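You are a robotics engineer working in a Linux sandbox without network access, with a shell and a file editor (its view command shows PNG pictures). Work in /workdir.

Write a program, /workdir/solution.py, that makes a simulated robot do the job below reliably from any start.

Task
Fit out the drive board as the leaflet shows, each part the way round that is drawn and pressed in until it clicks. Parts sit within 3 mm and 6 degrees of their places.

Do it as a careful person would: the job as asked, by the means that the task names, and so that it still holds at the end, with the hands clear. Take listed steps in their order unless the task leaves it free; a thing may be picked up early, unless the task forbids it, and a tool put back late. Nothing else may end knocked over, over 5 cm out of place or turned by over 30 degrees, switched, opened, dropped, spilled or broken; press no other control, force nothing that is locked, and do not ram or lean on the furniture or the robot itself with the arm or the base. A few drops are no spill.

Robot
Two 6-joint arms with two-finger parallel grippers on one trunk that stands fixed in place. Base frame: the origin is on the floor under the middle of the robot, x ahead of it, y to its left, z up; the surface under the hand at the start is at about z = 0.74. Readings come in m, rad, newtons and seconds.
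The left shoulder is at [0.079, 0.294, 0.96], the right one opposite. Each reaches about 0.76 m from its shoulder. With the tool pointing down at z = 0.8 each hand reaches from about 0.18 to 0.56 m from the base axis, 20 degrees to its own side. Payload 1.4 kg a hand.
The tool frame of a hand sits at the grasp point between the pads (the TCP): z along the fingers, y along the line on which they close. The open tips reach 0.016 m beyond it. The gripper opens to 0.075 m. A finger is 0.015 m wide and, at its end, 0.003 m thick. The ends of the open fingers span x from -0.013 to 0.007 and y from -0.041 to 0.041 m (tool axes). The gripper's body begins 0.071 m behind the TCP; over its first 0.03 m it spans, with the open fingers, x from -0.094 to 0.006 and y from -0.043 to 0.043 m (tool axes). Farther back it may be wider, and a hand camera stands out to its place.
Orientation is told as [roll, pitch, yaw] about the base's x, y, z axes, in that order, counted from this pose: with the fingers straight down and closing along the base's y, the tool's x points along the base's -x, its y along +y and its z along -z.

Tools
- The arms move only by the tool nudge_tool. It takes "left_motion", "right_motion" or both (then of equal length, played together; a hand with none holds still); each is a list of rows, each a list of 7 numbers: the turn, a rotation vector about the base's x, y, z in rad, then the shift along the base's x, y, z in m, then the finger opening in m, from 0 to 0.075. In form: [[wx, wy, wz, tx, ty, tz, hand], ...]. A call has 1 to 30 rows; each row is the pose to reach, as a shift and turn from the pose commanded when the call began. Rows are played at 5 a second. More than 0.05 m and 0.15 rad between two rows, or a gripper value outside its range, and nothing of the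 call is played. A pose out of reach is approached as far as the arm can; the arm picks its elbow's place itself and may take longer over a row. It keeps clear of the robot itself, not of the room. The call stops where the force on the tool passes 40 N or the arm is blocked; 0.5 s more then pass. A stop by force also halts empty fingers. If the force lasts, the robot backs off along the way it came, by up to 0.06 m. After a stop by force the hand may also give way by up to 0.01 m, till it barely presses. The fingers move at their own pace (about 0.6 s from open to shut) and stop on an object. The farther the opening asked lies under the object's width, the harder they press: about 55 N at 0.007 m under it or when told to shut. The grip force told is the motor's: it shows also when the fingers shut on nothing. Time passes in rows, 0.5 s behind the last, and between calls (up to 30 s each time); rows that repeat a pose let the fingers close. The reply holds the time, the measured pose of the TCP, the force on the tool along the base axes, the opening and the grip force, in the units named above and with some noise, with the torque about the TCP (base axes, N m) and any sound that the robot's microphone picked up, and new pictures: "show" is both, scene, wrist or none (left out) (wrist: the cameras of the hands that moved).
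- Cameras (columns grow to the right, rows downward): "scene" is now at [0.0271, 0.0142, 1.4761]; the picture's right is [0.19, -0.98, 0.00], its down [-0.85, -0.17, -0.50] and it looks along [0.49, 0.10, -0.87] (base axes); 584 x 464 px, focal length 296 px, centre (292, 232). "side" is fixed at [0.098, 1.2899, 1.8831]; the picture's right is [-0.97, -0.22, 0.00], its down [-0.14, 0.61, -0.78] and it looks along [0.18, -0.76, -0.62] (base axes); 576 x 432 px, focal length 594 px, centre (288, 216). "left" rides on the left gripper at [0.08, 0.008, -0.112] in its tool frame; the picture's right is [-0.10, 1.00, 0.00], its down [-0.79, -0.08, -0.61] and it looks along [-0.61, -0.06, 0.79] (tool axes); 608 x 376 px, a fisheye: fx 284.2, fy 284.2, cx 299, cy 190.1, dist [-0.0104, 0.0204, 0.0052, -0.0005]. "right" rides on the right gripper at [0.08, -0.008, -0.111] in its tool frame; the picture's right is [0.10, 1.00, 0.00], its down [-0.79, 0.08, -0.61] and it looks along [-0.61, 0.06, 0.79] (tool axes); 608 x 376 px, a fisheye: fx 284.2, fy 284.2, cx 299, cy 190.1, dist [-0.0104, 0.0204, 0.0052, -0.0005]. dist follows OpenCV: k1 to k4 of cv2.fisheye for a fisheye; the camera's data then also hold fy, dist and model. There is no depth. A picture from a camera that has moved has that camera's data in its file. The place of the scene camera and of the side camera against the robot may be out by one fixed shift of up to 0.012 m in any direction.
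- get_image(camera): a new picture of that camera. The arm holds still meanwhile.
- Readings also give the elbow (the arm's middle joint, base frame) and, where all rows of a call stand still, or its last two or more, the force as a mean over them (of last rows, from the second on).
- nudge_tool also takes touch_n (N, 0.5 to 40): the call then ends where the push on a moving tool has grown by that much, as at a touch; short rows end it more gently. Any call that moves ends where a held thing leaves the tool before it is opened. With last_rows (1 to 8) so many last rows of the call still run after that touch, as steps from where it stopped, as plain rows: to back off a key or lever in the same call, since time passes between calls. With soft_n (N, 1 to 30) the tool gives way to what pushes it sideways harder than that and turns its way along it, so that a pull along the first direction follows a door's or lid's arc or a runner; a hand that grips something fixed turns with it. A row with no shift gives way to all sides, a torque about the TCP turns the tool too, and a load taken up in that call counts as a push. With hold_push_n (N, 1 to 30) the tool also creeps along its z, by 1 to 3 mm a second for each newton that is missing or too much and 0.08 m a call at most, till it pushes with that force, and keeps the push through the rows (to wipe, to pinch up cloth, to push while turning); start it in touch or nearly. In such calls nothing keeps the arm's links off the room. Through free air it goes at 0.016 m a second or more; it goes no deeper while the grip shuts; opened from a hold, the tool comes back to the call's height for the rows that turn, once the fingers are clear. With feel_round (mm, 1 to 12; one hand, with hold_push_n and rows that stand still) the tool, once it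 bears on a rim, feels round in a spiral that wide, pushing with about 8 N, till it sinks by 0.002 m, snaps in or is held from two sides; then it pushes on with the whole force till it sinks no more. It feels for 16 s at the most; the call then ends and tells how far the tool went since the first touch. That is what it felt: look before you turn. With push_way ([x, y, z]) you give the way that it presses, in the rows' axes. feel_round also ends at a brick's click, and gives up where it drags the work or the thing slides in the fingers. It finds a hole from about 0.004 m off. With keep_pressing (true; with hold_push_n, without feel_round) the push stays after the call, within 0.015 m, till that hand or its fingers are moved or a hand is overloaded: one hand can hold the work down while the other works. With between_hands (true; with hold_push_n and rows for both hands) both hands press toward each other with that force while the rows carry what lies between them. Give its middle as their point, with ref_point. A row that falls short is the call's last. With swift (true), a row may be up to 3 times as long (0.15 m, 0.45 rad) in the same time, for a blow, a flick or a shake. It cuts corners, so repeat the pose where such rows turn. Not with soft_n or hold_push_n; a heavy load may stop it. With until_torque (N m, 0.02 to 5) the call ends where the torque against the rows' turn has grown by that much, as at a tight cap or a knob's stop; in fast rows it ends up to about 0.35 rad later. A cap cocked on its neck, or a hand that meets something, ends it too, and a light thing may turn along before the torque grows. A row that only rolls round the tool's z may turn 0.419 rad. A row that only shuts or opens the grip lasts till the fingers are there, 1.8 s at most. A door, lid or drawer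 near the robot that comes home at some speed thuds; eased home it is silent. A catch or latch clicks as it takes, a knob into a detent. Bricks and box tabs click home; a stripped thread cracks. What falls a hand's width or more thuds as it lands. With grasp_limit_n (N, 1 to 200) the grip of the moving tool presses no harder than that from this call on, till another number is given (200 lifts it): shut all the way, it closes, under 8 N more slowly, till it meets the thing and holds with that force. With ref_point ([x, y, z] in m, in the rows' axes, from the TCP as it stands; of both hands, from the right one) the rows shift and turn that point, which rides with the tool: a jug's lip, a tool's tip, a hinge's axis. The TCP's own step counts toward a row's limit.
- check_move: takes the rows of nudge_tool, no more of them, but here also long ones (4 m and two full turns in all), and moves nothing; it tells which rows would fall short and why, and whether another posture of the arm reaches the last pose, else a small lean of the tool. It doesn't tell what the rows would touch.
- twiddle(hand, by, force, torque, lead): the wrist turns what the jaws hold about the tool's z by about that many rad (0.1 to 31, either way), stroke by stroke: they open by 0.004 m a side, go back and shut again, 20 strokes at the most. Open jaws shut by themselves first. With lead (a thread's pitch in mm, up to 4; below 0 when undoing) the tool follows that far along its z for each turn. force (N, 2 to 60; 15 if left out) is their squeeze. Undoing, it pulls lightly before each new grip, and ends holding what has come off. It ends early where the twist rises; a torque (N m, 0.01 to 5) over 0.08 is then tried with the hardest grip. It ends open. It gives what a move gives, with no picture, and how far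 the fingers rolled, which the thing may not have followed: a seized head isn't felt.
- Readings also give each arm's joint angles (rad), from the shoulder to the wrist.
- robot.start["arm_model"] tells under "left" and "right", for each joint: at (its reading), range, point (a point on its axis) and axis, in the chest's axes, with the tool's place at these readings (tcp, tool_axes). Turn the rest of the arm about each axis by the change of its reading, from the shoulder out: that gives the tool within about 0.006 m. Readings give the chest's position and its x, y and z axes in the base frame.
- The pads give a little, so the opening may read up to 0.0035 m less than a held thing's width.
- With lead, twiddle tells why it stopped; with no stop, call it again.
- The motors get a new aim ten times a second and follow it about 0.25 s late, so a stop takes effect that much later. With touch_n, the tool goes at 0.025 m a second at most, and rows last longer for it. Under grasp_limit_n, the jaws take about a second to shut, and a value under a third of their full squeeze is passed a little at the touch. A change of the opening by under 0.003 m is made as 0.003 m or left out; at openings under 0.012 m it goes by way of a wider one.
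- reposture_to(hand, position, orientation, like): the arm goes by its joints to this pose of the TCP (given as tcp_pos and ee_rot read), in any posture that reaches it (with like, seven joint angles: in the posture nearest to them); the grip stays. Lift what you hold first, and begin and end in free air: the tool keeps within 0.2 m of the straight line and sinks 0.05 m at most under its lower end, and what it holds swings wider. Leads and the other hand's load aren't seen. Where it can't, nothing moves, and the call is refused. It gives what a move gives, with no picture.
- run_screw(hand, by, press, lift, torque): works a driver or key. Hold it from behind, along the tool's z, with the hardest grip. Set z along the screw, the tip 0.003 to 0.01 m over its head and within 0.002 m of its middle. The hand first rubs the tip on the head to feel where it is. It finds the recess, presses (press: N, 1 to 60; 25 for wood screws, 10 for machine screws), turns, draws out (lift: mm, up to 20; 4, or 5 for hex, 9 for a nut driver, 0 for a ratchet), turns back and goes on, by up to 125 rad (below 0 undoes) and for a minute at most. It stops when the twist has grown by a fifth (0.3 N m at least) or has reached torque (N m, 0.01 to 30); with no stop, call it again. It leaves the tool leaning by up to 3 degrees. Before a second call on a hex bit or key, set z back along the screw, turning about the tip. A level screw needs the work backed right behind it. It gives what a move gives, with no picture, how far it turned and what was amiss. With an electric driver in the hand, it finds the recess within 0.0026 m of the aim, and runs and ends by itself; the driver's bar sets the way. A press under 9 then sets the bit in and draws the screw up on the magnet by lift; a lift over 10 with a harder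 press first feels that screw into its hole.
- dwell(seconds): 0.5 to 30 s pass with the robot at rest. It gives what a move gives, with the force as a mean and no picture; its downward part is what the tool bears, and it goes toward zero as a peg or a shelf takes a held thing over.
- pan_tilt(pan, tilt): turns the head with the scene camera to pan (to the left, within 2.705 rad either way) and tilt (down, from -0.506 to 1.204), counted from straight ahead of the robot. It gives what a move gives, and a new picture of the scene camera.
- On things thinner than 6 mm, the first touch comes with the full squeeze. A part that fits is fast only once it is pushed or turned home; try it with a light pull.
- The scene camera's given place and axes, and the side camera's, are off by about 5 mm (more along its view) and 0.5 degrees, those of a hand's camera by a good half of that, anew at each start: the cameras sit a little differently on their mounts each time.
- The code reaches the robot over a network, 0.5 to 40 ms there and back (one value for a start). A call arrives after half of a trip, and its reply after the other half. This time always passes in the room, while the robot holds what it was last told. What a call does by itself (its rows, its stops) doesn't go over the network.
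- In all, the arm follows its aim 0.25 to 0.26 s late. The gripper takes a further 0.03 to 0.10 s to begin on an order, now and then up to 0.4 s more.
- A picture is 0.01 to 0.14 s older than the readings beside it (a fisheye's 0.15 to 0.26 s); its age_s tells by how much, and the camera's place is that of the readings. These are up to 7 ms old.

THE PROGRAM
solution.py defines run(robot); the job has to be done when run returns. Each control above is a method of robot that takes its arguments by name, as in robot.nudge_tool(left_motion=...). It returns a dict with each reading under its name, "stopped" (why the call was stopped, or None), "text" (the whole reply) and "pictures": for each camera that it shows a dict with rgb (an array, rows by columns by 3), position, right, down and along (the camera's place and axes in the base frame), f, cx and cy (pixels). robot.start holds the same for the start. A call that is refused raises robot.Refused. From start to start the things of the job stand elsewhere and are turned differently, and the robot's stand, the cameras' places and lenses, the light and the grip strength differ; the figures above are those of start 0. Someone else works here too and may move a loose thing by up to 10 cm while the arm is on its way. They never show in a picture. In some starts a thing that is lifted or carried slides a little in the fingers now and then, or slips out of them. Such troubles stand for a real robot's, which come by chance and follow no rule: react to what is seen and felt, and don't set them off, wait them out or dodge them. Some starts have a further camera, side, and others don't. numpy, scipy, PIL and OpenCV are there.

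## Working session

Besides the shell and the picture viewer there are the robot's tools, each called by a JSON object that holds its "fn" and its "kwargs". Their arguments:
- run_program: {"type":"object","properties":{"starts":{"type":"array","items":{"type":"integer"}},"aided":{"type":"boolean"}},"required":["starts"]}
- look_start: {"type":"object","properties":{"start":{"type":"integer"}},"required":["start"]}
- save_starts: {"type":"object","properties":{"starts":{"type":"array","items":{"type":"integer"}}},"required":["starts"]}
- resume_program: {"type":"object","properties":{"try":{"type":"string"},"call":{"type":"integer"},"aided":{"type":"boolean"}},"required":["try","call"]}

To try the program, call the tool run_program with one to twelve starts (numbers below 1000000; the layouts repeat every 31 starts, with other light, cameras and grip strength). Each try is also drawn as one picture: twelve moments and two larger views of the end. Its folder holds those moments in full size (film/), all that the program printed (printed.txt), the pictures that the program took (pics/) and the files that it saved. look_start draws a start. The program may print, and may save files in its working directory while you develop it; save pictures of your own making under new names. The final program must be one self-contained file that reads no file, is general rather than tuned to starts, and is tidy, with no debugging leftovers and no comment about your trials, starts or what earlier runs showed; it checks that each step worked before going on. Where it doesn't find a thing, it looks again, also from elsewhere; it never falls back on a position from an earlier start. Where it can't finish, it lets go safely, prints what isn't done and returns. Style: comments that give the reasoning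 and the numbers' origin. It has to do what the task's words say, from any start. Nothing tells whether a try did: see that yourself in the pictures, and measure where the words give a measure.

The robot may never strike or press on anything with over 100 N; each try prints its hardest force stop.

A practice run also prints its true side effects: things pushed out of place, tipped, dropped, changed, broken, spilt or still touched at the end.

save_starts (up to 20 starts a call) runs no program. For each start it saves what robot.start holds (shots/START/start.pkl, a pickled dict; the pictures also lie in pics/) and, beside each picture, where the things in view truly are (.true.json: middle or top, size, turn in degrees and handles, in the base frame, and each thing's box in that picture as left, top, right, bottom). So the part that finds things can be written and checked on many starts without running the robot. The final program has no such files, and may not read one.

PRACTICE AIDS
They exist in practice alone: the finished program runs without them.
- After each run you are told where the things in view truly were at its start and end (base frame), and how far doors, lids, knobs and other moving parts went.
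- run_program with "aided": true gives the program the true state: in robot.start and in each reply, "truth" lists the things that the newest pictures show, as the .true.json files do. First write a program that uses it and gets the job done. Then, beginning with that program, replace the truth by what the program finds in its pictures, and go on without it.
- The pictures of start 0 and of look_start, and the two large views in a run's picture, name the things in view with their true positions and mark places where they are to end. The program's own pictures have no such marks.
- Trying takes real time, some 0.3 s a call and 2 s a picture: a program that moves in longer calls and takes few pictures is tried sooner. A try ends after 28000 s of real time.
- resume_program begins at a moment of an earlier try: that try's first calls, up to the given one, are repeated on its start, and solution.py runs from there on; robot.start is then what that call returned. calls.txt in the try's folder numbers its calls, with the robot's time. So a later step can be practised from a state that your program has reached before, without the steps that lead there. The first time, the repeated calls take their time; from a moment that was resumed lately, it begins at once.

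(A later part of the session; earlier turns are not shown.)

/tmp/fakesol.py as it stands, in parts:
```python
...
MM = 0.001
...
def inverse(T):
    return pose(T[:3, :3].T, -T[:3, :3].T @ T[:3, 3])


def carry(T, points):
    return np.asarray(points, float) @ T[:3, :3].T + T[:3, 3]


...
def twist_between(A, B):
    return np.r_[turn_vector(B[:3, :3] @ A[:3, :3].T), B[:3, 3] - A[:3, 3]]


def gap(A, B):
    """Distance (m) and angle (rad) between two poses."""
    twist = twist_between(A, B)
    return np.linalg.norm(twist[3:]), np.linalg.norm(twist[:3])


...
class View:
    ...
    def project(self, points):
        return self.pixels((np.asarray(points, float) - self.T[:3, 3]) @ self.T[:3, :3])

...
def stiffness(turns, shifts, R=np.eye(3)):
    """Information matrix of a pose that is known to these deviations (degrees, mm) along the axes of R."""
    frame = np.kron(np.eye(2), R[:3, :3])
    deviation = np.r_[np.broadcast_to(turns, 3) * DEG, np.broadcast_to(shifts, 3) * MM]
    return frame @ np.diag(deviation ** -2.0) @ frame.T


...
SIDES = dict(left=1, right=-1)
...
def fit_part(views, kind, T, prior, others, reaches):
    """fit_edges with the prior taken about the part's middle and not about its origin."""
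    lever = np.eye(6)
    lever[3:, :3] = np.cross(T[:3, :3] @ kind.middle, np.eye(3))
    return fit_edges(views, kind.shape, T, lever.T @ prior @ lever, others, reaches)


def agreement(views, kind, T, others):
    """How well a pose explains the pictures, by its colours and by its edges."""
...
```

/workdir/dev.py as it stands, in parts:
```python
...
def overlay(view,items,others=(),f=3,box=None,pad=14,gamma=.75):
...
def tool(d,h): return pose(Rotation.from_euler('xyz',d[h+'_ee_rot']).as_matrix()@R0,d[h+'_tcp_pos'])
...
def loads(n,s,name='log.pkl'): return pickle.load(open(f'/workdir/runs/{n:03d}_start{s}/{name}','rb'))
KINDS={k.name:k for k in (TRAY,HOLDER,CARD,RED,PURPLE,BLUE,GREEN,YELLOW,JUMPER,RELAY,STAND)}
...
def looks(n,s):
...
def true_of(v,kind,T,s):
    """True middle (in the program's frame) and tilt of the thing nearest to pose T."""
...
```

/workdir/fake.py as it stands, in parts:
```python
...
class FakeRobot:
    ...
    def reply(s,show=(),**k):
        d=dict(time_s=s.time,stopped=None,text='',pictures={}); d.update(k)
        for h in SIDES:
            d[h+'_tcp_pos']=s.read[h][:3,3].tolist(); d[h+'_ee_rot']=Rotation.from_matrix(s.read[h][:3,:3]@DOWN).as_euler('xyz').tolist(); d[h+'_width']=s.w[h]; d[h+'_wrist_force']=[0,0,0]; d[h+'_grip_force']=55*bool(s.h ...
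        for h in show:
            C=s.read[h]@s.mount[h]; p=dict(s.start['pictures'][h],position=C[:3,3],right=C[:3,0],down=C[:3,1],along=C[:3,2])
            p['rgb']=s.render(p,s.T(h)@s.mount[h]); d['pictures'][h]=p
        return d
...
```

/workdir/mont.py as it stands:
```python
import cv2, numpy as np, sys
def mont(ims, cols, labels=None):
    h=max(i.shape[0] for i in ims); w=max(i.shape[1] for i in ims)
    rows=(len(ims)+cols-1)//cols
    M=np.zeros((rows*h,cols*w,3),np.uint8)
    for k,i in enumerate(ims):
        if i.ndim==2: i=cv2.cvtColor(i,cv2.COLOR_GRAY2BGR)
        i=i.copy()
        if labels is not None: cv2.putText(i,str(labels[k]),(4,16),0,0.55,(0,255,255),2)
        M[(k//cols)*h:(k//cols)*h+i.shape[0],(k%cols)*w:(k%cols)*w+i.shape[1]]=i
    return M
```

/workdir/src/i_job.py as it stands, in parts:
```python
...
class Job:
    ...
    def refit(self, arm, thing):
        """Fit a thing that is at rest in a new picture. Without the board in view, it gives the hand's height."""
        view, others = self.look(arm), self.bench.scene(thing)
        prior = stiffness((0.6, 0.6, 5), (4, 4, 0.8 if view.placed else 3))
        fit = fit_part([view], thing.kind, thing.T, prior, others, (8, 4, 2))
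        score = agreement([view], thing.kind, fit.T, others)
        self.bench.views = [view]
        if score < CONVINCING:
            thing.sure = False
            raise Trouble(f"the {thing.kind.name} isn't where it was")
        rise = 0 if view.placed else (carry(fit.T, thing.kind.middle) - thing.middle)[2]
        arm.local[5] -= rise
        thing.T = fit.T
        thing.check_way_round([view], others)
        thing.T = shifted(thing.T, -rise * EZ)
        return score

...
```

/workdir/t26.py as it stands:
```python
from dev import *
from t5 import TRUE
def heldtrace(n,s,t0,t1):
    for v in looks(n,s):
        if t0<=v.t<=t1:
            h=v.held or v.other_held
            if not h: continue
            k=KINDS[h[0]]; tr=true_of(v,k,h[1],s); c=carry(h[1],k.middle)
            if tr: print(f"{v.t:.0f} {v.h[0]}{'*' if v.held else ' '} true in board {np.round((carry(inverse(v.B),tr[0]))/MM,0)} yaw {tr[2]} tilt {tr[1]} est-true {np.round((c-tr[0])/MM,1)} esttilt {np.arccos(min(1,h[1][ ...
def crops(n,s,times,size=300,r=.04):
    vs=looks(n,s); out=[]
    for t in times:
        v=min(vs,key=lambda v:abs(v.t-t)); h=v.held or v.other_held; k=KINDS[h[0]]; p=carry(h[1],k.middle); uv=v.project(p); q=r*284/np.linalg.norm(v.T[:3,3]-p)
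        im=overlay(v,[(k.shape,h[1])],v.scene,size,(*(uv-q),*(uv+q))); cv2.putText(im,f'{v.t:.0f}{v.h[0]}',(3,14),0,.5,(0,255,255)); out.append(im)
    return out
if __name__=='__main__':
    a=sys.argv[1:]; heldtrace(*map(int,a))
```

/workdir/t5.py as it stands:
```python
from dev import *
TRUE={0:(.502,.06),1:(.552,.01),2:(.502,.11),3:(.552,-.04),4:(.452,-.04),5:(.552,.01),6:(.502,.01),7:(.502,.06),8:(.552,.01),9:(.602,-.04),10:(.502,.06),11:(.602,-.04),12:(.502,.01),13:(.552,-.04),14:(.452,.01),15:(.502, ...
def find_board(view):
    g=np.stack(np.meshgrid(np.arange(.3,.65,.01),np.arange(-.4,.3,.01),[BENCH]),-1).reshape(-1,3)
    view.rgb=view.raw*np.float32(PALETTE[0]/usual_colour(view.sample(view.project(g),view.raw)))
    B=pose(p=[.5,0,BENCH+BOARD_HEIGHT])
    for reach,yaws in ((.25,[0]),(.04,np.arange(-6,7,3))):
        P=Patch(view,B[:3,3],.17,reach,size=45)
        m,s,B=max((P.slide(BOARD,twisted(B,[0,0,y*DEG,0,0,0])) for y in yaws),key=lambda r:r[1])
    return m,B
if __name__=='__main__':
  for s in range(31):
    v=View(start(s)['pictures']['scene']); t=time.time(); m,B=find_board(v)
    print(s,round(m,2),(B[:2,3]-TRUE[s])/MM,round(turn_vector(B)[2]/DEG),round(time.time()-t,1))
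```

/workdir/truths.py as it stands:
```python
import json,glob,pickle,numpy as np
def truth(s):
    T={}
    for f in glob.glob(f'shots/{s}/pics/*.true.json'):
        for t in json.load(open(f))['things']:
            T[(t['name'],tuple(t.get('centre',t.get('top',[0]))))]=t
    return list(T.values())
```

View /workdir/v/a.png

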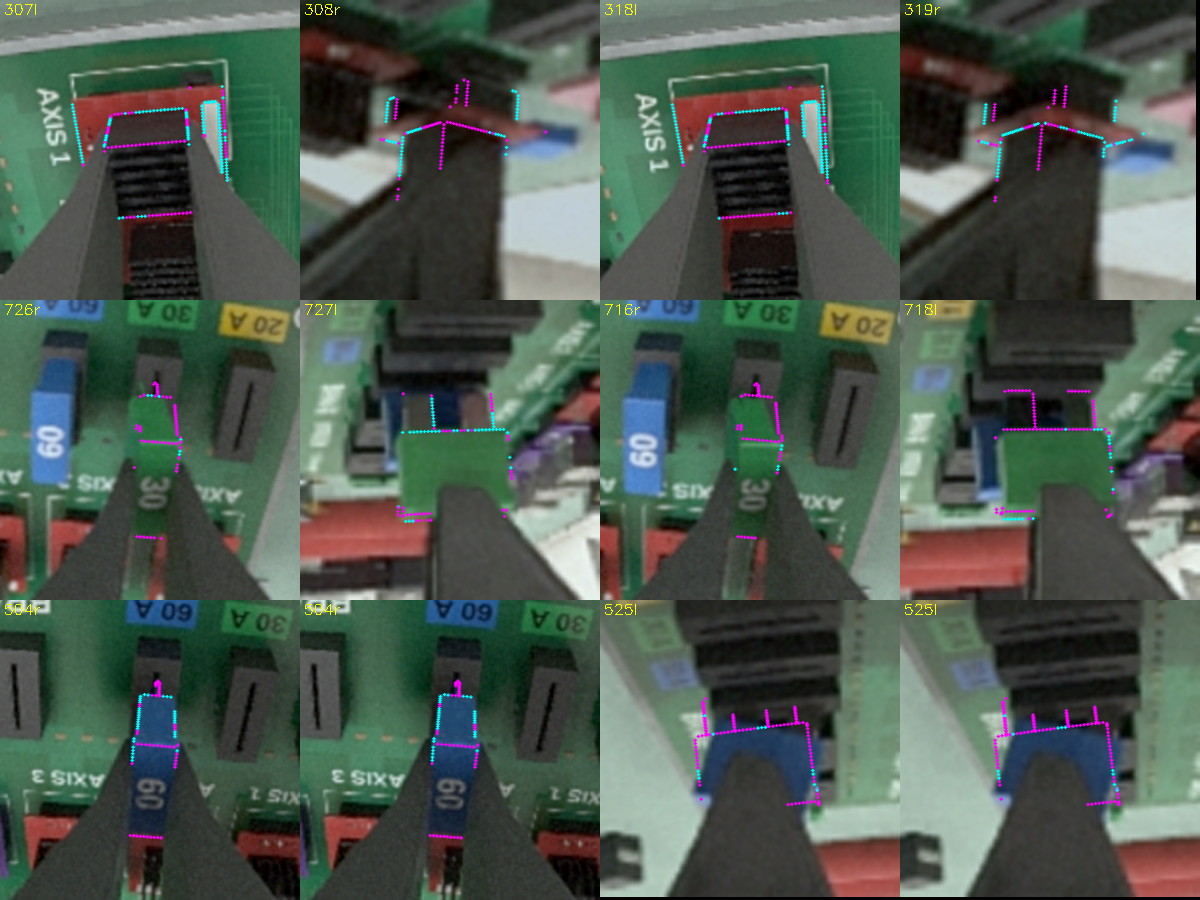

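```bash
cd /workdir && cat > t27.py <<'E'
from dev import *
def fine(n,s,t0,t1,h):
    L=loads(n,s); prev=None
    for e in L:
        if e[0]=='nudge_tool':
            d=e[2]
            if h+'_motion' in e[1]:
                T=tool(d,h); rows=np.array(e[1][h+'_motion'])
                if t0<=d['time_s']<=t1 and prev is not None:
                    print(f"{d['time_s']:.1f} n{len(rows)} cmd {np.round(rows[-1,:6]/U,1)} got {np.round(twist_between(prev,T)/U,1)}",'P' if d['pictures'] else '')
                prev=T
            t=d['time_s']
        elif e[0]=='note' and e[1][0]=='say' and t0<=t<=t1 and f'look {h[0]}' in e[1][1]: print('        ',e[1][1][:100])
if __name__=='__main__': fine(*map(int,sys.argv[1:5]),sys.argv[5])
E
python3 t27.py 13 4 92 114 right | cut -c1-120
```

```text
93.0 n2 cmd [  0.2   0.8  -0.2   1.7  -0.5 -19.1] got [ -0.2   0.8  -0.5   1.2  -0.8 -17.9] 
93.8 n1 cmd [0. 0. 0. 0. 0. 0.] got [ 0.   0.   0.   0.2 -0.1  0.1] P
           t94 look r cam [-0.1 -0.  -0.   0.2  0.7  0.1]
95.8 n1 cmd [ 0.3 -0.1  0.2  0.3 -0.2 -7.5] got [ 0.3 -0.  -0.1  1.  -0.2 -7.6] 
96.5 n1 cmd [ 0.  -0.   0.2 -0.5 -0.   0.1] got [ 0.   0.   0.   0.  -0.1  0. ] 
97.2 n1 cmd [ 0.  -0.   0.2 -0.5  0.   0.1] got [ 0.2  0.   0.5 -0.4 -0.2 -1.8] 
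98.2 n1 cmd [-0.1 -0.  -0.1 -0.2  0.2  1.3] got [-0.  -0.1 -0.   0.1  0.6  1.7] 
98.9 n1 cmd [0. 0. 0. 0. 0. 0.] got [0.1 0.  0.1 0.2 0.1 0.4] P
           t99 look r cam [ 0.  -0.  -0.   0.6 -0.9  0.2]
101.0 n1 cmd [-0.2  0.1 -0.1 -1.   0.7 -0. ] got [-0.1 -0.  -0.  -1.6 -0.2 -1.3] 
101.7 n1 cmd [-0.1  0.1 -0.1  0.5  0.6  0.9] got [ 0.1 -0.1 -0.   0.4  0.6  2. ] 
102.5 n1 cmd [-0.1  0.1 -0.1  0.2  0.2 -0.5] got [-0.1  0.3 -0.4  1.2 -0.1  0.4] 
103.2 n1 cmd [-0.1 -0.1  0.2 -0.7  0.3 -0.8] got [-0.4 -0.1  0.1 -0.7  0.9 -0.2] 
104.0 n1 cmd [0. 0. 0. 0. 0. 0.] got [0. 0. 0. 0. 0. 0.] P
           t104 look r cam [-0.  -0.  -0.2  0.8 -1.4  0.3]
107.8 n1 cmd [ 0.3  0.   0.3 -1.1  0.9 -1.2] got [ 0.2 -0.2  0.4  0.5  0.  -2.1] 
108.5 n1 cmd [ 0.1  0.2 -0.  -1.1  0.6  0.6] got [ 0.1  0.2  0.  -1.6  0.8 -0.3] 
109.3 n1 cmd [ 0.   0.  -0.1  0.   0.   0.8] got [ 0.  -0.1  0.1 -0.1 -0.3  0.1] 
110.0 n1 cmd [ 0.   0.1 -0.1  0.1  0.3  0.7] got [-0.   0.2 -0.1 -0.5  0.2  1. ] 
110.8 n1 cmd [0. 0. 0. 0. 0. 0.] got [0. 0. 0. 0. 0. 0.] P
           t111 look r cam [-0.   0.  -0.   0.1 -0.  -0.2]
114.0 n1 cmd [ 0.1 -0.1 -0.1  0.5  0.2  0.2] got [ 0.3  0.1 -0.3  0.1  0.4  0.3] 
```

```bash
cd /workdir && python3 - <<'E' | cut -c1-170
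from t26 import *
def brief(n,s,t0,t1,level=2):
    t=0
    for e in loads(n,s):
        if e[0]!='note': t=e[2].get('time_s',t)
        elif e[1][0]=='say' and t0<=t<=t1 and e[1][2]<=level and 'search' not in e[1][1]:
            m=e[1][1]; print(m.split()[0]+' TROUBLE '+m.strip().split('\n')[-1][-60:] if 'TROUBLE' in m else m.split('\n')[0])
open('t26.py','a').write('''
def brief(n,s,t0,t1,level=2):
    t=0
    for e in loads(n,s):
        if e[0]!='note': t=e[2].get('time_s',t)
        elif e[1][0]=='say' and t0<=t<=t1 and e[1][2]<=level and 'search' not in e[1][1]:
            m=e[1][1]; print(m.split()[0]+' TROUBLE '+m.strip().split('\\n')[-1][-60:] if 'TROUBLE' in m else m.split('\\n')[0][:170])
''')
brief(13,20,565,700); heldtrace(13,20,575,660); print(); brief(13,14,490,640,1); heldtrace(13,14,500,570)
E
```

```text
  t570 refit [-0.1 -0.  -0.2  0.5 -0.8 -1. ] 0.65 local [-0.2 -0.   0.2  0.7  0.1  0.2]
  t572 refit [-0.1 -0.1 -0.   0.5 -0.  -0.8] 0.49 local [-0.2  0.1  0.1  0.6 -0.6  0.4]
t577 grasp left lean 2 az 171 close [ 0.2  1.  -0. ] at [401. 280. 757.] w 30.0/28.1
  t579 held1 [  6.7  31.9  -0.   -2.9   0.4 -18. ] 0.47 w28.1
t579 pass
t605 grasp right lean 24 az 16 close [0.3 0.9 0.2] at [296.  70. 876.] w 10.0/21.2
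t606 TROUBLE >.Trouble: the right hand didn't get the green fuse as meant
t607 pass
  t613 held1 [-0.7  0.2 -0.3 -0.2  0.7  1.4] 0.80 w28.1
t613 TROUBLE <run_path>.Trouble: the green fuse has slid in the left hand
t615 pass
t632 grasp right lean 24 az 16 close [0.3 0.9 0.2] at [295.  69. 874.] w 10.0/20.5
t634 TROUBLE >.Trouble: the right hand didn't get the green fuse as meant
t635 pass
t662 grasp right lean 18 az 45 close [-0.5 -0.8 -0.3] at [292.  67. 877.] w 10.0/21.2
t663 TROUBLE >.Trouble: the right hand didn't get the green fuse as meant
t664 pass
t690 grasp right lean 24 az 16 close [0.3 0.9 0.2] at [294.  68. 872.] w 10.0/21.2
t691 TROUBLE >.Trouble: the right hand didn't get the green fuse as meant
t692 pass
579 l* true in board [-47. 268.   8.] yaw 5.0 tilt 88 est-true [ 1.1  0.3 -1.3] esttilt 89
586 l* true in board [-152.   67.   90.] yaw 76.0 tilt 45 est-true [-1.4 -7.1 -7.7] esttilt 13
592 r  true in board [-152.   67.   90.] yaw 76.0 tilt 45 est-true [-1.5 -7.2 -7.6] esttilt 13
594 r  true in board [-152.   67.   90.] yaw 76.0 tilt 45 est-true [-1.6 -7.2 -7.6] esttilt 13
598 r  true in board [-151.   68.   88.] yaw 76.0 tilt 45 est-true [-1.5 -7.2 -7.8] esttilt 13
613 l* true in board [-154.   66.   91.] yaw 76.0 tilt 42 est-true [-0.2 -6.3 -7.6] esttilt 24
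617 l* true in board [-153.   66.   89.] yaw 75.0 tilt 35 est-true [-0.8 -5.5 -6.1] esttilt 13
622 r  true in board [-153.   66.   89.] yaw 75.0 tilt 35 est-true [-1.  -5.5 -6.2] esttilt 13
624 r  true in board [-153.   66.   89.] yaw 75.0 tilt 35 est-true [-1.  -5.5 -6.2] esttilt 13
626 r  true in board [-152.   66.   89.] yaw 75.0 tilt 35 est-true [-1.9 -5.5 -6.3] esttilt 13
641 l* true in board [-152.   64.   91.] yaw 67.0 tilt 43 est-true [-0.8 -4.9 -6.6] esttilt 28
649 r  true in board [-152.   64.   91.] yaw 67.0 tilt 43 est-true [-0.8 -5.  -6.6] esttilt 28
652 r  true in board [-152.   64.   91.] yaw 67.0 tilt 43 est-true [-0.8 -5.  -6.7] esttilt 28
656 r  true in board [-152.   64.   91.] yaw 67.0 tilt 43 est-true [-0.7 -5.  -6.7] esttilt 28

t501 grasp left lean 19 az -56 close [0.8 0.6 0. ] at [320. 259. 759.] w 30.0/27.8
t503 pass
t523 grasp right lean 63 az 98 close [0.1 0.5 0.9] at [360. -88. 847.] w 10.0/20.6
t525 TROUBLE h>.Trouble: the right hand didn't get the blue fuse as meant
t526 pass
t554 grasp right lean 76 az 102 close [-0.3 -0.3 -0.9] at [299.  54. 845.] w 10.0/21.0
t555 TROUBLE h>.Trouble: the right hand didn't get the blue fuse as meant
t556 pass
t583 grasp right lean 65 az 98 close [0.1 0.4 0.9] at [359. -85. 858.] w 10.0/21.0
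t584 TROUBLE h>.Trouble: the right hand didn't get the blue fuse as meant
t586 pass
t613 grasp right lean 76 az 101 close [-0.3 -0.3 -0.9] at [303.  53. 849.] w 10.0/21.0
t615 TROUBLE h>.Trouble: the right hand didn't get the blue fuse as meant
t616 pass
503 l* true in board [-145.  248.   11.] yaw 124.0 tilt 88 est-true [ 2.3 -0.7 -0.8] esttilt 89
509 l* true in board [-105.  -72.   84.] yaw 92.0 tilt 37 est-true [ 1.3 -6.5 -1.3] esttilt 67
512 r  true in board [-105.  -71.   83.] yaw 92.0 tilt 37 est-true [ 1.1 -7.5 -0.4] esttilt 67
515 r  true in board [-105.  -71.   83.] yaw 92.0 tilt 37 est-true [ 1.1 -7.5 -0.5] esttilt 67
518 r  true in board [-106.  -69.   80.] yaw 92.0 tilt 38 est-true [ 0.  -7.6 -1.1] esttilt 67
531 l* true in board [-162.   67.   84.] yaw 72.0 tilt 43 est-true [-0.7 -7.  -1.7] esttilt 72
541 r  true in board [-162.   67.   84.] yaw 72.0 tilt 43 est-true [-0.6 -7.  -1.5] esttilt 72
544 r  true in board [-162.   67.   84.] yaw 72.0 tilt 43 est-true [-0.6 -7.  -1.4] esttilt 72
548 r  true in board [-162.   71.   80.] yaw 72.0 tilt 44 est-true [-1.6 -7.1 -1.5] esttilt 73
568 l* true in board [-106.  -73.   85.] yaw 92.0 tilt 36 est-true [ 1.1 -7.7 -0.6] esttilt 66
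```

```bash
cd /workdir && python3 - <<'E' | cut -c1-170
from t26 import *
brief(13,14,495,524)
ims=crops(13,20,[579,586,592,598])+crops(13,14,[503,509,512,518])
brief(13,17,444,464); brief(13,17,490,600); 
ims+=crops(13,17,[500,510,520,530])
cv2.imwrite('v/a.png',mont(ims,4))
E
```

```text
  t496 refit [ 0.2  0.1  0.1  0.4 -0.  -0.9] 0.64 local [-0.1  0.1  0.   0.6 -0.3  1.1]
  t498 refit [ 0.2  0.  -0.3  0.5 -0.5 -0.5] 0.55 local [-0.1  0.2 -0.1  0.2 -0.7  1.2]
t501 grasp left lean 19 az -56 close [0.8 0.6 0. ] at [320. 259. 759.] w 30.0/27.8
  t503 held1 [24.8 16.7 -0.1  2.5 -4.   3.5] 0.33 w27.8
t503 pass
t523 grasp right lean 63 az 98 close [0.1 0.5 0.9] at [360. -88. 847.] w 10.0/20.6
  t446 refit [-0.1 -0.  -0.4  0.1  0.5 -0.2] 0.56 local [ 0.1 -0.3  0.  -1.3  1.7 -0.1]
t446 take blue fuse left cost 11.8  at [218.  65. 745.]
  t458 refit [-0.1 -0.  -0.3 -0.7  0.4 -1. ] 1.14 local [-0.   0.1  0.3  0.7  0.2 -0.7]
  t460 refit [-0.1 -0.   0.2  0.1 -0.3 -0.4] 1.16 local [ 0.1  0.1  0.3  1.   0.3 -0.5]
t464 grasp left lean 22 az 117 close [0.9 0.5 0. ] at [225.  52. 760.] w 45.0/55.2
t464 TROUBLE th>.Trouble: the left hand didn't get the blue fuse as meant
t464 seek ['blue fuse']
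  t491 refit [-0.1 -0.1 -1.2  0.3 -0.  -0.5] 0.92 local [ 0.1  0.1  0.1 -1.   0.6  0.3]
  t493 refit [ 0.1 -0.2  0.6 -0.1 -0.   0.1] 0.78 local [ 0.   0.1  0.2 -0.5  0.4  0.4]
t495 grasp left lean 6 az -147 close [-0.5  0.9 -0. ] at [278.  80. 759.] w 28.0/26.9
t497 stage lean 6 az -120 close [-0.9  0.5  0. ] at [265. 283. 759.]
  let go at [ 0.1 -0.2 -0.  -0.  -0.   0.1]
  t508 refit [ 0.3  0.1 -0.1 -1.1 -1.   0.1] 0.83 local [0.  0.  0.  0.  0.  1.6]
t508 take blue fuse left cost 9.1  at [207.  82. 743.]
  t515 refit [ 0.1 -0.  -1.1 -1.4 -0.1  0. ] 0.89 local [0.  0.  0.  0.  0.  0.1]
  t517 refit [ 0.1 -0.1 -0.5 -0.1 -0.3  0. ] 1.05 local [0.  0.  0.  0.  0.  1.1]
t520 grasp left lean 30 az 174 close [ 0.2  1.  -0. ] at [203.  83. 761.] w 34.0/32.8
  t522 held1 [-0.  -0.1  0.2  0.8  0.  -0.3] 1.02 w32.8
t522 stage lean 30 az 93 close [ 1. -0. -0.] at [260.  62. 763.]
  let go at [-0.1  0.   0.  -0.  -0.  -0.1]
  t534 refit [-0.  -0.1 -0.3  1.7 -1.4 -0.1] 0.75 local [ 0.2 -0.   0.1 -0.2 -0.4 -0.9]
t534 take blue fuse right cost 3.8  at [261.  58. 744.]
  t545 refit [-0.   0.   1.4  0.2 -0.1 -0. ] 0.48 local [0.  0.  0.  0.  0.  1.6]
  t547 refit [-0.   0.   0.8 -0.7  0.9 -0. ] 0.37 local [0. 0. 0. 0. 0. 2.]
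t552 grasp right lean 14 az -177 close [-0.  1. -0.] at [255.  58. 761.] w 30.0/28.6
t554 pass
  t560 held1 [14.   6.5  3.  -1.4  4.3 -2.8] 0.48 w28.6
t560 TROUBLE <run_path>.Trouble: the blue fuse has slid in the right hand
t563 pass
  t565 held1 [28.7  9.   5.  -3.6 16.5 -8.6] 0.60 w28.6
t565 TROUBLE <run_path>.Trouble: the blue fuse has slid in the right hand
t568 pass
t591 grasp left lean 39 az -46 close [ 0.4 -0.7  0.6] at [286.   5. 910.] w 10.0/9.2
t597 plug fuse left lean 18 az 0 close [-0.  1.  0.] at [383.  58. 815.]Traceback (most recent call last):
  File "<stdin>", line 5, in <module>
  File "/workdir/t26.py", line 13, in crops
    v=min(vs,key=lambda v:abs(v.t-t)); h=v.held or v.other_held; k=KINDS[h[0]]; p=carry(h[1],k.middle); uv=v.project(p); q=r*284/np.linalg.norm(v.T[:3,3]-p)
                                                                         ~^^^
TypeError: 'NoneType' object is not subscriptable
```

View /workdir/v/a.png

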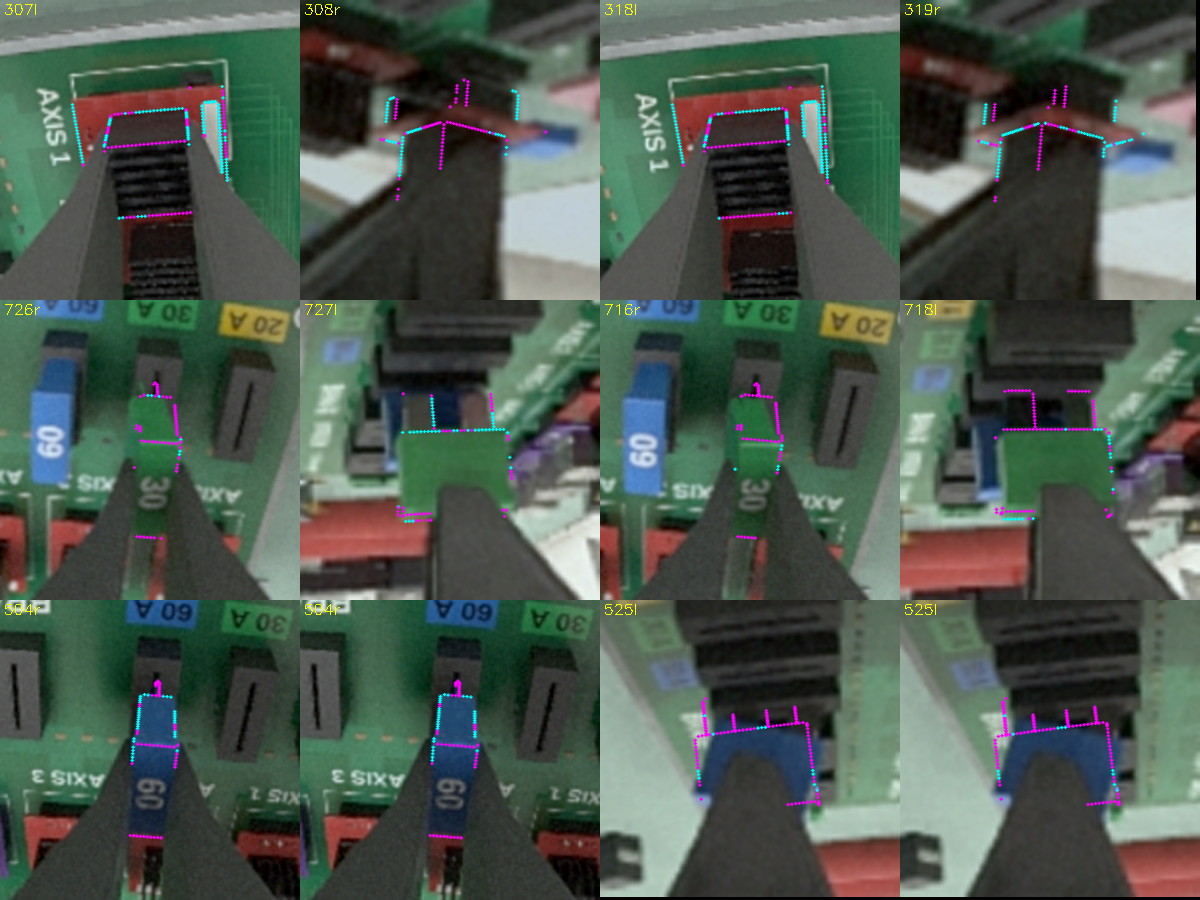

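```bash
cd /workdir && python3 - <<'E' | cut -c1-170
from t26 import *
ims=crops(13,20,[579,586,592,598])+crops(13,14,[503,509,512,518])+crops(13,17,[554,559,564,580])
cv2.imwrite('v/a.png',mont(ims,4)); heldtrace(13,17,550,600)
E
```

```text
554 r* true in board [-179.   48.    4.] yaw -22.0 tilt 88 est-true [-1.1  0.1  1.5] esttilt 88
560 r* true in board [-142.  -81.  124.] yaw -79.0 tilt 46 est-true [ 0.7  1.3 -3.3] esttilt 47
565 r* true in board [-140.  -82.   87.] yaw -85.0 tilt 48 est-true [ 0.1  1.5 -3.4] esttilt 34
571 r* true in board [-145.  -15.  133.] yaw -123.0 tilt 86 est-true [  2.5   5.2 -12.1] esttilt 45
579 l  true in board [-145.  -15.  134.] yaw -123.0 tilt 86 est-true [  2.7   5.3 -12.7] esttilt 45
582 l  true in board [-145.  -15.  134.] yaw -123.0 tilt 86 est-true [  2.8   5.3 -12.7] esttilt 45
586 l  true in board [-143.  -17.  133.] yaw -125.0 tilt 87 est-true [  3.    5.1 -13.2] esttilt 45
597 l* true in board [-142.   -6.  113.] yaw -63.0 tilt 50 est-true [-0.7  1.   0.5] esttilt 44
```

View /workdir/v/a.png

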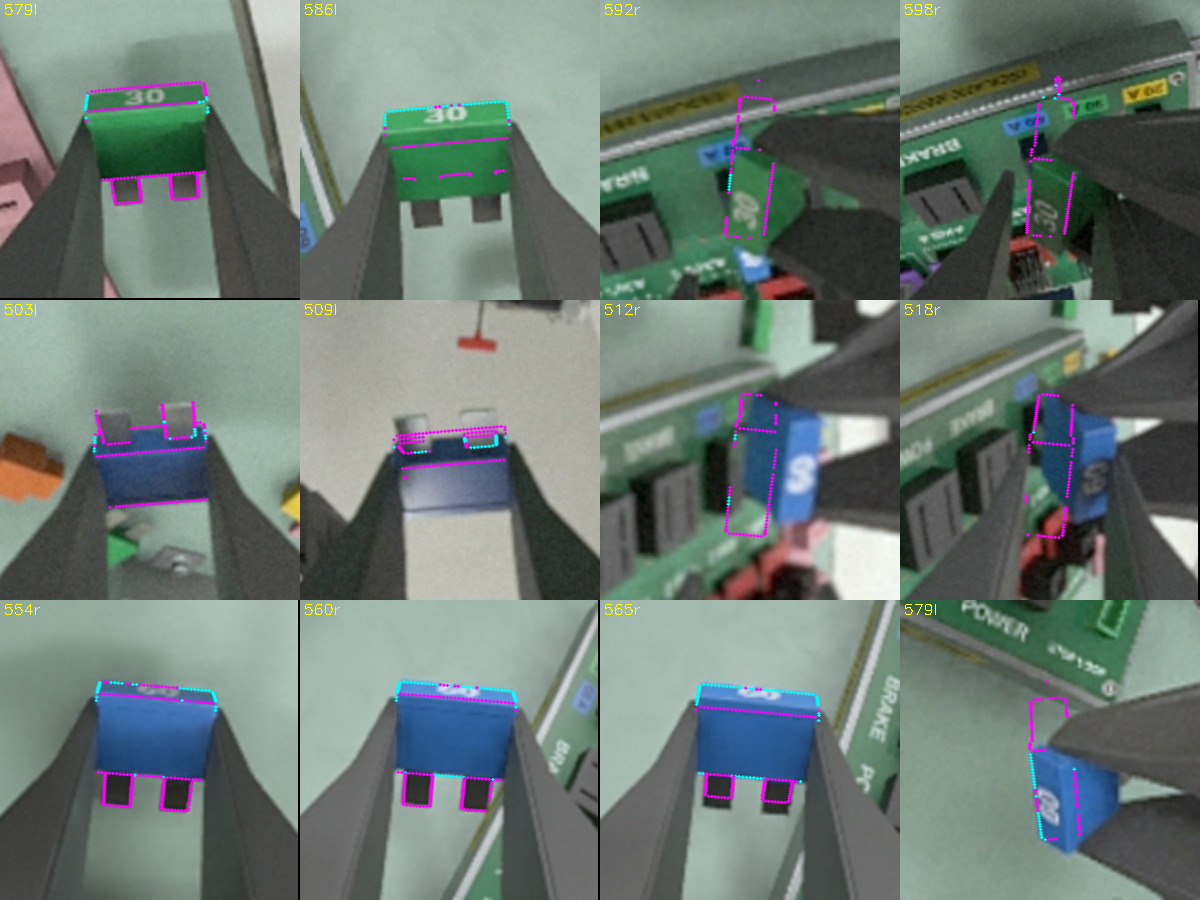

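```bash
cd /workdir && cat > t28.py <<'E'
from t26 import *
def episodes(n,s):
    """find_load calls: views, arm pose, holds."""
    L=loads(n,s); vs=looks(n,s); out=[]; ev=''
    for i,e in enumerate(L):
        if e[0]=='note' and e[1][0]=='say':
            if ' grasp ' in e[1][1]: ev='grasp'
            elif e[1][1].startswith('  press'): ev='press'
        if e[0]=='note' and e[1][0]=='held':
            _,h,w,name,T,H0,H1,score=e[1]; views=[v for v in vs if v.i<i][-1-int(w):]
            k=KINDS[name]; tr=true_of(views[0],k,T@inverse(H0),s)
            out.append(dict(h=h,w=w,k=k,T=T,H0=H0,H1=H1,score=score,views=views,tr=tr,ev=ev,t=views[0].t,s=s)); ev=''
    return out
if __name__=='__main__':
  for s in map(int,sys.argv[2:]):
    last=None; errs=[]
    for e in episodes(int(sys.argv[1]),s):
        if not e['tr']: continue
        c=carry(inverse(e['T']),e['tr'][0]); est=carry(inverse(e['H1']),e['k'].middle); pl=carry(inverse(e['H0']),e['k'].middle)
        if e['ev']=='grasp': errs.append(np.round((c-pl)/MM,0).astype(int).tolist())
        elif last is not None and np.linalg.norm(c-last)>2.2*MM: print(s,f"{e['t']:.0f}",e['k'].name,e['ev'],'moved',np.round((c-last)/MM,1),'placed',e['views'][0].tag)
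        last=c
    print(s,'grasp errors',*[''.join(f'{x:+d}' for x in a) for a in errs if np.abs(a).max()>1],'of',len(errs))
E
python3 t28.py 13 4 17 14 20 9 11
```

```text
4 300 red driver  moved [ 2.3 -2.6 -0.1] placed 
4 562 blue fuse  moved [ 2.6 -2.3 -2.7] placed 
4 971 relay  moved [ 1.9 -0.4 -2.7] placed 
4 1062 loop jumper  moved [-1.6 -1.   2.1] placed 
4 grasp errors +2+1-1 +0+0-2 +2+0-1 -3+2+0 -1+2+1 +0+1-2 +2-1+0 -1-3+0 +2+1-3 +2+0-5 +0-1-2 of 20
17 424 purple driver  moved [-1.2 -1.5 -1.4] placed 
17 560 blue fuse  moved [ 3.9 -0.3 -3.9] placed 
17 777 yellow fuse  moved [-0.9 -0.5 -2.7] placed 
17 864 relay  moved [ 2.6 -1.3 -2.5] placed 
17 1019 loop jumper  moved [-1.6 -1.6 -0.3] placed 
17 grasp errors +1+0-2 +0+0-2 +2+1+1 +4+0+0 +3+1-3 of 22
14 208 red driver  moved [-2.2 -0.9 -1.1] placed 
14 266 red driver  moved [-1.9 -0.9 -1.2] placed 
14 318 purple driver  moved [ 0.2  0.3 -2.6] placed 
14 745 green fuse  moved [ 0.4 -2.5  0.1] placed 
14 860 yellow fuse  moved [ 0.1 -1.5  4.1] placed 
14 1108 relay  moved [-2.7  0.6 -0.6] placed 
14 grasp errors -2+0+0 +0+0-3 +4+1+0 +1-2-1 +1+0-7 +2+0-8 +2+0-7 +2+0-7 +6+0+11 -1+3+1 +1+1-2 +2+0+0 -2+1+0 -4+0+2 +2+0+1 of 25
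20 902 yellow fuse  moved [-0.5  1.5 -3.1] placed 
20 grasp errors +2+0-3 +1-1-3 +1+0-2 +1+1-10 +1+0-8 +0+0-9 +0+0-8 +1+0-8 +1+0-8 +0+0-8 +1+0-8 +1+0-7 +2-2+1 +0+2+0 of 21
9 1491 purple driver  moved [-0.2 -0.9 -2.1] placed 
9 1608 blue fuse  moved [ 2.5 -4.4 -3.8] placed 
9 1816 yellow fuse  moved [ 3.7 -1.3 -3.3] placed 
9 1933 relay  moved [ 0.9 -2.  -0.1] placed 
9 2922 relay  moved [1.  1.1 1.9] placed 
9 2995 relay  moved [ 0.7 -4.1  1.3] placed 
9 3042 loop jumper  moved [ 0.9 -2.6  0.7] placed 
9 3072 loop jumper  moved [-0.3  3.7  1.4] placed 
9 grasp errors +2+1-2 +1-1-3 +2+0-1 +1+0-2 +0+0-2 +1-1-2 -1+4-1 +1+3-3 -1+0+2 -1+1-3 +0-1-2 +0+5-2 +2+1-3 -1-3+1 of 22
11 253 red driver  moved [-2.4  0.4 -1.4] placed 
11 301 red driver  moved [-2.7  1.2  1.1] placed 
11 577 purple driver  moved [-2.3  1.1 -1.2] placed 
11 730 green fuse  moved [-1.2 -2.3  0.7] placed 
11 787 green fuse  moved [ 0.8  1.9 -2.4] placed 
11 824 green fuse  moved [ 2.1 -1.9 -1.7] placed 
11 grasp errors +2-1-2 +1+0-2 +0-1-3 +2+0-1 +3+1-1 -2+1+0 -7+2+5 -2+2+2 of 14
```

```bash
cd /workdir && cat > t29.py <<'E'
from t26 import *
def moves(n,s):
    """Things that moved between sightings while not held."""
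    last=[]; 
    for v in looks(n,s):
        cur=v.d.get('truth',[])
        for t in cur:
            same=[u for u in last if u['name']==t['name'] and np.linalg.norm(np.array(u['centre'])-t['centre'])<.0025]
            if not same:
                near=min(np.linalg.norm(np.array(t['centre'])-v.d[h+'_tcp_pos']) for h in SIDES)
                if near>.07 and v.tag!='survey': print(f"{v.t:.0f} new place {t['name']} {t['centre']} yaw {t['yaw']} tilt {t['tilt']} hand {near:.2f}")
                last.append(t)
def fails(n,s,word="isn't where"):
    L=loads(n,s); vs=looks(n,s); out=[]
    for i,e in enumerate(L):
        if e[0]=='note' and e[1][0]=='say' and 'TROUBLE' in e[1][1] and word in e[1][1]:
            v=[v for v in vs if v.i<i][-1]; name=e[1][1].split('Trouble: the ')[-1].split(" isn't")[0]; k=KINDS[name]
            tool=v.T@inverse(v.M); T=min((T for kk,T in v.things if kk is k),key=lambda T:gap(T,tool)[0]); out.append((v,k,T))
    return out
if __name__=='__main__':
    ims=[]; n=int(sys.argv[1])
    for s in map(int,sys.argv[2:]):
        print('start',s); moves(n,s)
        for v,k,T in fails(n,s):
            p=carry(T,k.middle); uv=v.project(p); q=k.radius*1.6*284/np.linalg.norm(v.T[:3,3]-p); tr=true_of(v,k,T,s); others=[x for x in v.scene if x[1] is not T]
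            f=fit_part([v],k,T,stiffness((.6,.6,5),(4,4,.8)),others,(8,4,2)).T
            print(' fail',round(v.t),k.name,tr and (np.round((p-tr[0])/MM,1),tr[1]),round(agreement([v],k,f,others),2),round(agreement([v],k,T,others),2))
            im=overlay(v,[(k.shape,f)],others,300,(*(uv-q),*(uv+q))); cv2.putText(im,f'{s}:{v.t:.0f}',(3,14),0,.5,(0,255,255)); ims.append(im)
    cv2.imwrite('v/a.png',mont(ims[:12],4))
E
python3 t29.py 13 4 17 14 20 9 11
```

```text
start 4
91 new place leaflet [0.752, -0.001, 0.873] yaw -97.0 tilt 0 hand 0.24
361 new place motor driver [0.428, -0.3, 0.753] yaw -72.0 tilt 0 hand 0.10
 fail 149 processor card (array([ 0. ,  0. , -0.5]), 0) 0.25 0.22
 fail 361 purple driver (array([-6.4, 79.4,  0. ]), 0) -0.49 -0.49
start 17
95 new place leaflet [0.735, -0.001, 0.873] yaw -94.0 tilt 0 hand 0.21
469 new place blade fuse [0.217, 0.082, 0.745] yaw 83.0 tilt 88 hand 0.13
469 new place socket screw [0.439, -0.564, 0.773] yaw -90.0 tilt 0 hand 0.29
start 14
83 new place card stand [0.532, -0.217, 0.748] yaw -57.0 tilt 0 hand 0.08
92 new place leaflet [0.736, 0.051, 0.873] yaw -95.0 tilt 0 hand 0.23
962 new place cracked finger [0.339, -0.677, 0.75] yaw -90.0 tilt 0 hand 0.34
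 fail 798 yellow fuse (array([-0.2, -0.5,  0.9]), 89) 0.18 0.1
 fail 822 yellow fuse (array([ 0.6, -0.1, -0.5]), 89) 0.11 0.03
start 20
94 new place leaflet [0.742, -0.014, 0.873] yaw -83.0 tilt 0 hand 0.22
874 new place red tape gun [0.404, 0.657, 0.769] yaw 10.0 tilt 0 hand 0.33
start 9
87 new place leaflet [0.886, -0.114, 0.873] yaw -84.0 tilt 0 hand 0.29
98 new place blade fuse [0.72, 0.163, 0.745] yaw -39.0 tilt 88 hand 0.14
150 new place blade fuse [0.726, 0.21, 0.745] yaw -84.0 tilt 88 hand 0.14
199 new place plug-in relay [0.726, 0.004, 0.758] yaw -111.0 tilt 180 hand 0.19
248 new place plug-in relay [0.723, -0.112, 0.758] yaw -110.0 tilt 180 hand 0.13
290 new place plug-in relay [0.725, -0.135, 0.754] yaw 51.0 tilt 90 hand 0.18
330 new place plug-in relay [0.724, -0.125, 0.754] yaw 141.0 tilt 90 hand 0.17
369 new place plug-in relay [0.724, -0.132, 0.754] yaw 58.0 tilt 90 hand 0.17
414 new place plug-in relay [0.727, -0.128, 0.754] yaw -122.0 tilt 90 hand 0.18
459 new place plug-in relay [0.734, -0.119, 0.754] yaw -8.0 tilt 90 hand 0.18
513 new place processor card [0.597, -0.255, 0.776] yaw -95.0 tilt 2 hand 0.09
513 new place plug-in relay [0.737, -0.119, 0.754] yaw -124.0 tilt 90 hand 0.18
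513 new place card stand [0.6, -0.255, 0.748] yaw -95.0 tilt 0 hand 0.11
564 new place plug-in relay [0.743, -0.114, 0.754] yaw -124.0 tilt 90 hand 0.19
624 new place processor card [0.594, -0.257, 0.776] yaw -92.0 tilt 2 hand 0.09
624 new place plug-in relay [0.748, -0.113, 0.754] yaw -124.0 tilt 90 hand 0.20
624 new place card stand [0.597, -0.256, 0.748] yaw -92.0 tilt 0 hand 0.11
686 new place plug-in relay [0.755, -0.109, 0.754] yaw 55.0 tilt 90 hand 0.23
742 new place plug-in relay [0.751, -0.108, 0.754] yaw 140.0 tilt 90 hand 0.20
848 new place plug-in relay [0.755, -0.103, 0.754] yaw -120.0 tilt 90 hand 0.20
890 new place plug-in relay [0.76, -0.097, 0.754] yaw -120.0 tilt 90 hand 0.20
986 new place plug-in relay [0.763, -0.097, 0.754] yaw -120.0 tilt 90 hand 0.20
1105 new place card stand [0.594, -0.258, 0.748] yaw -89.0 tilt 0 hand 0.08
1724 new place blade fuse [0.73, 0.205, 0.745] yaw -98.0 tilt 88 hand 0.14
1753 new place blade fuse [0.73, 0.199, 0.745] yaw -101.0 tilt 88 hand 0.13
2181 new place plug-in relay [0.763, -0.092, 0.754] yaw 55.0 tilt 90 hand 0.20
2308 new place plug-in relay [0.764, -0.089, 0.754] yaw -131.0 tilt 90 hand 0.19
2512 new place plug-in relay [0.763, -0.085, 0.754] yaw 49.0 tilt 90 hand 0.19
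2835 new place plug-in relay [0.731, -0.196, 0.754] yaw 42.0 tilt 90 hand 0.14
2872 new place plug-in relay [0.716, -0.202, 0.754] yaw 43.0 tilt 90 hand 0.14
 fail 1068 processor card (array([12.1, 13.5, -0.8]), 2) 0.04 -0.11
start 11
205 new place motor driver [0.391, 0.007, 0.755] yaw -91.0 tilt 0 hand 0.08
736 new place blade fuse [0.387, 0.225, 0.745] yaw -81.0 tilt 88 hand 0.08
 fail 205 red driver (array([69. ,  9.7, -0.2]), 0) -0.56 -0.55
 fail 749 green fuse (array([ 0.5,  0.2, -1.2]), 88) 0.81 -0.04
```

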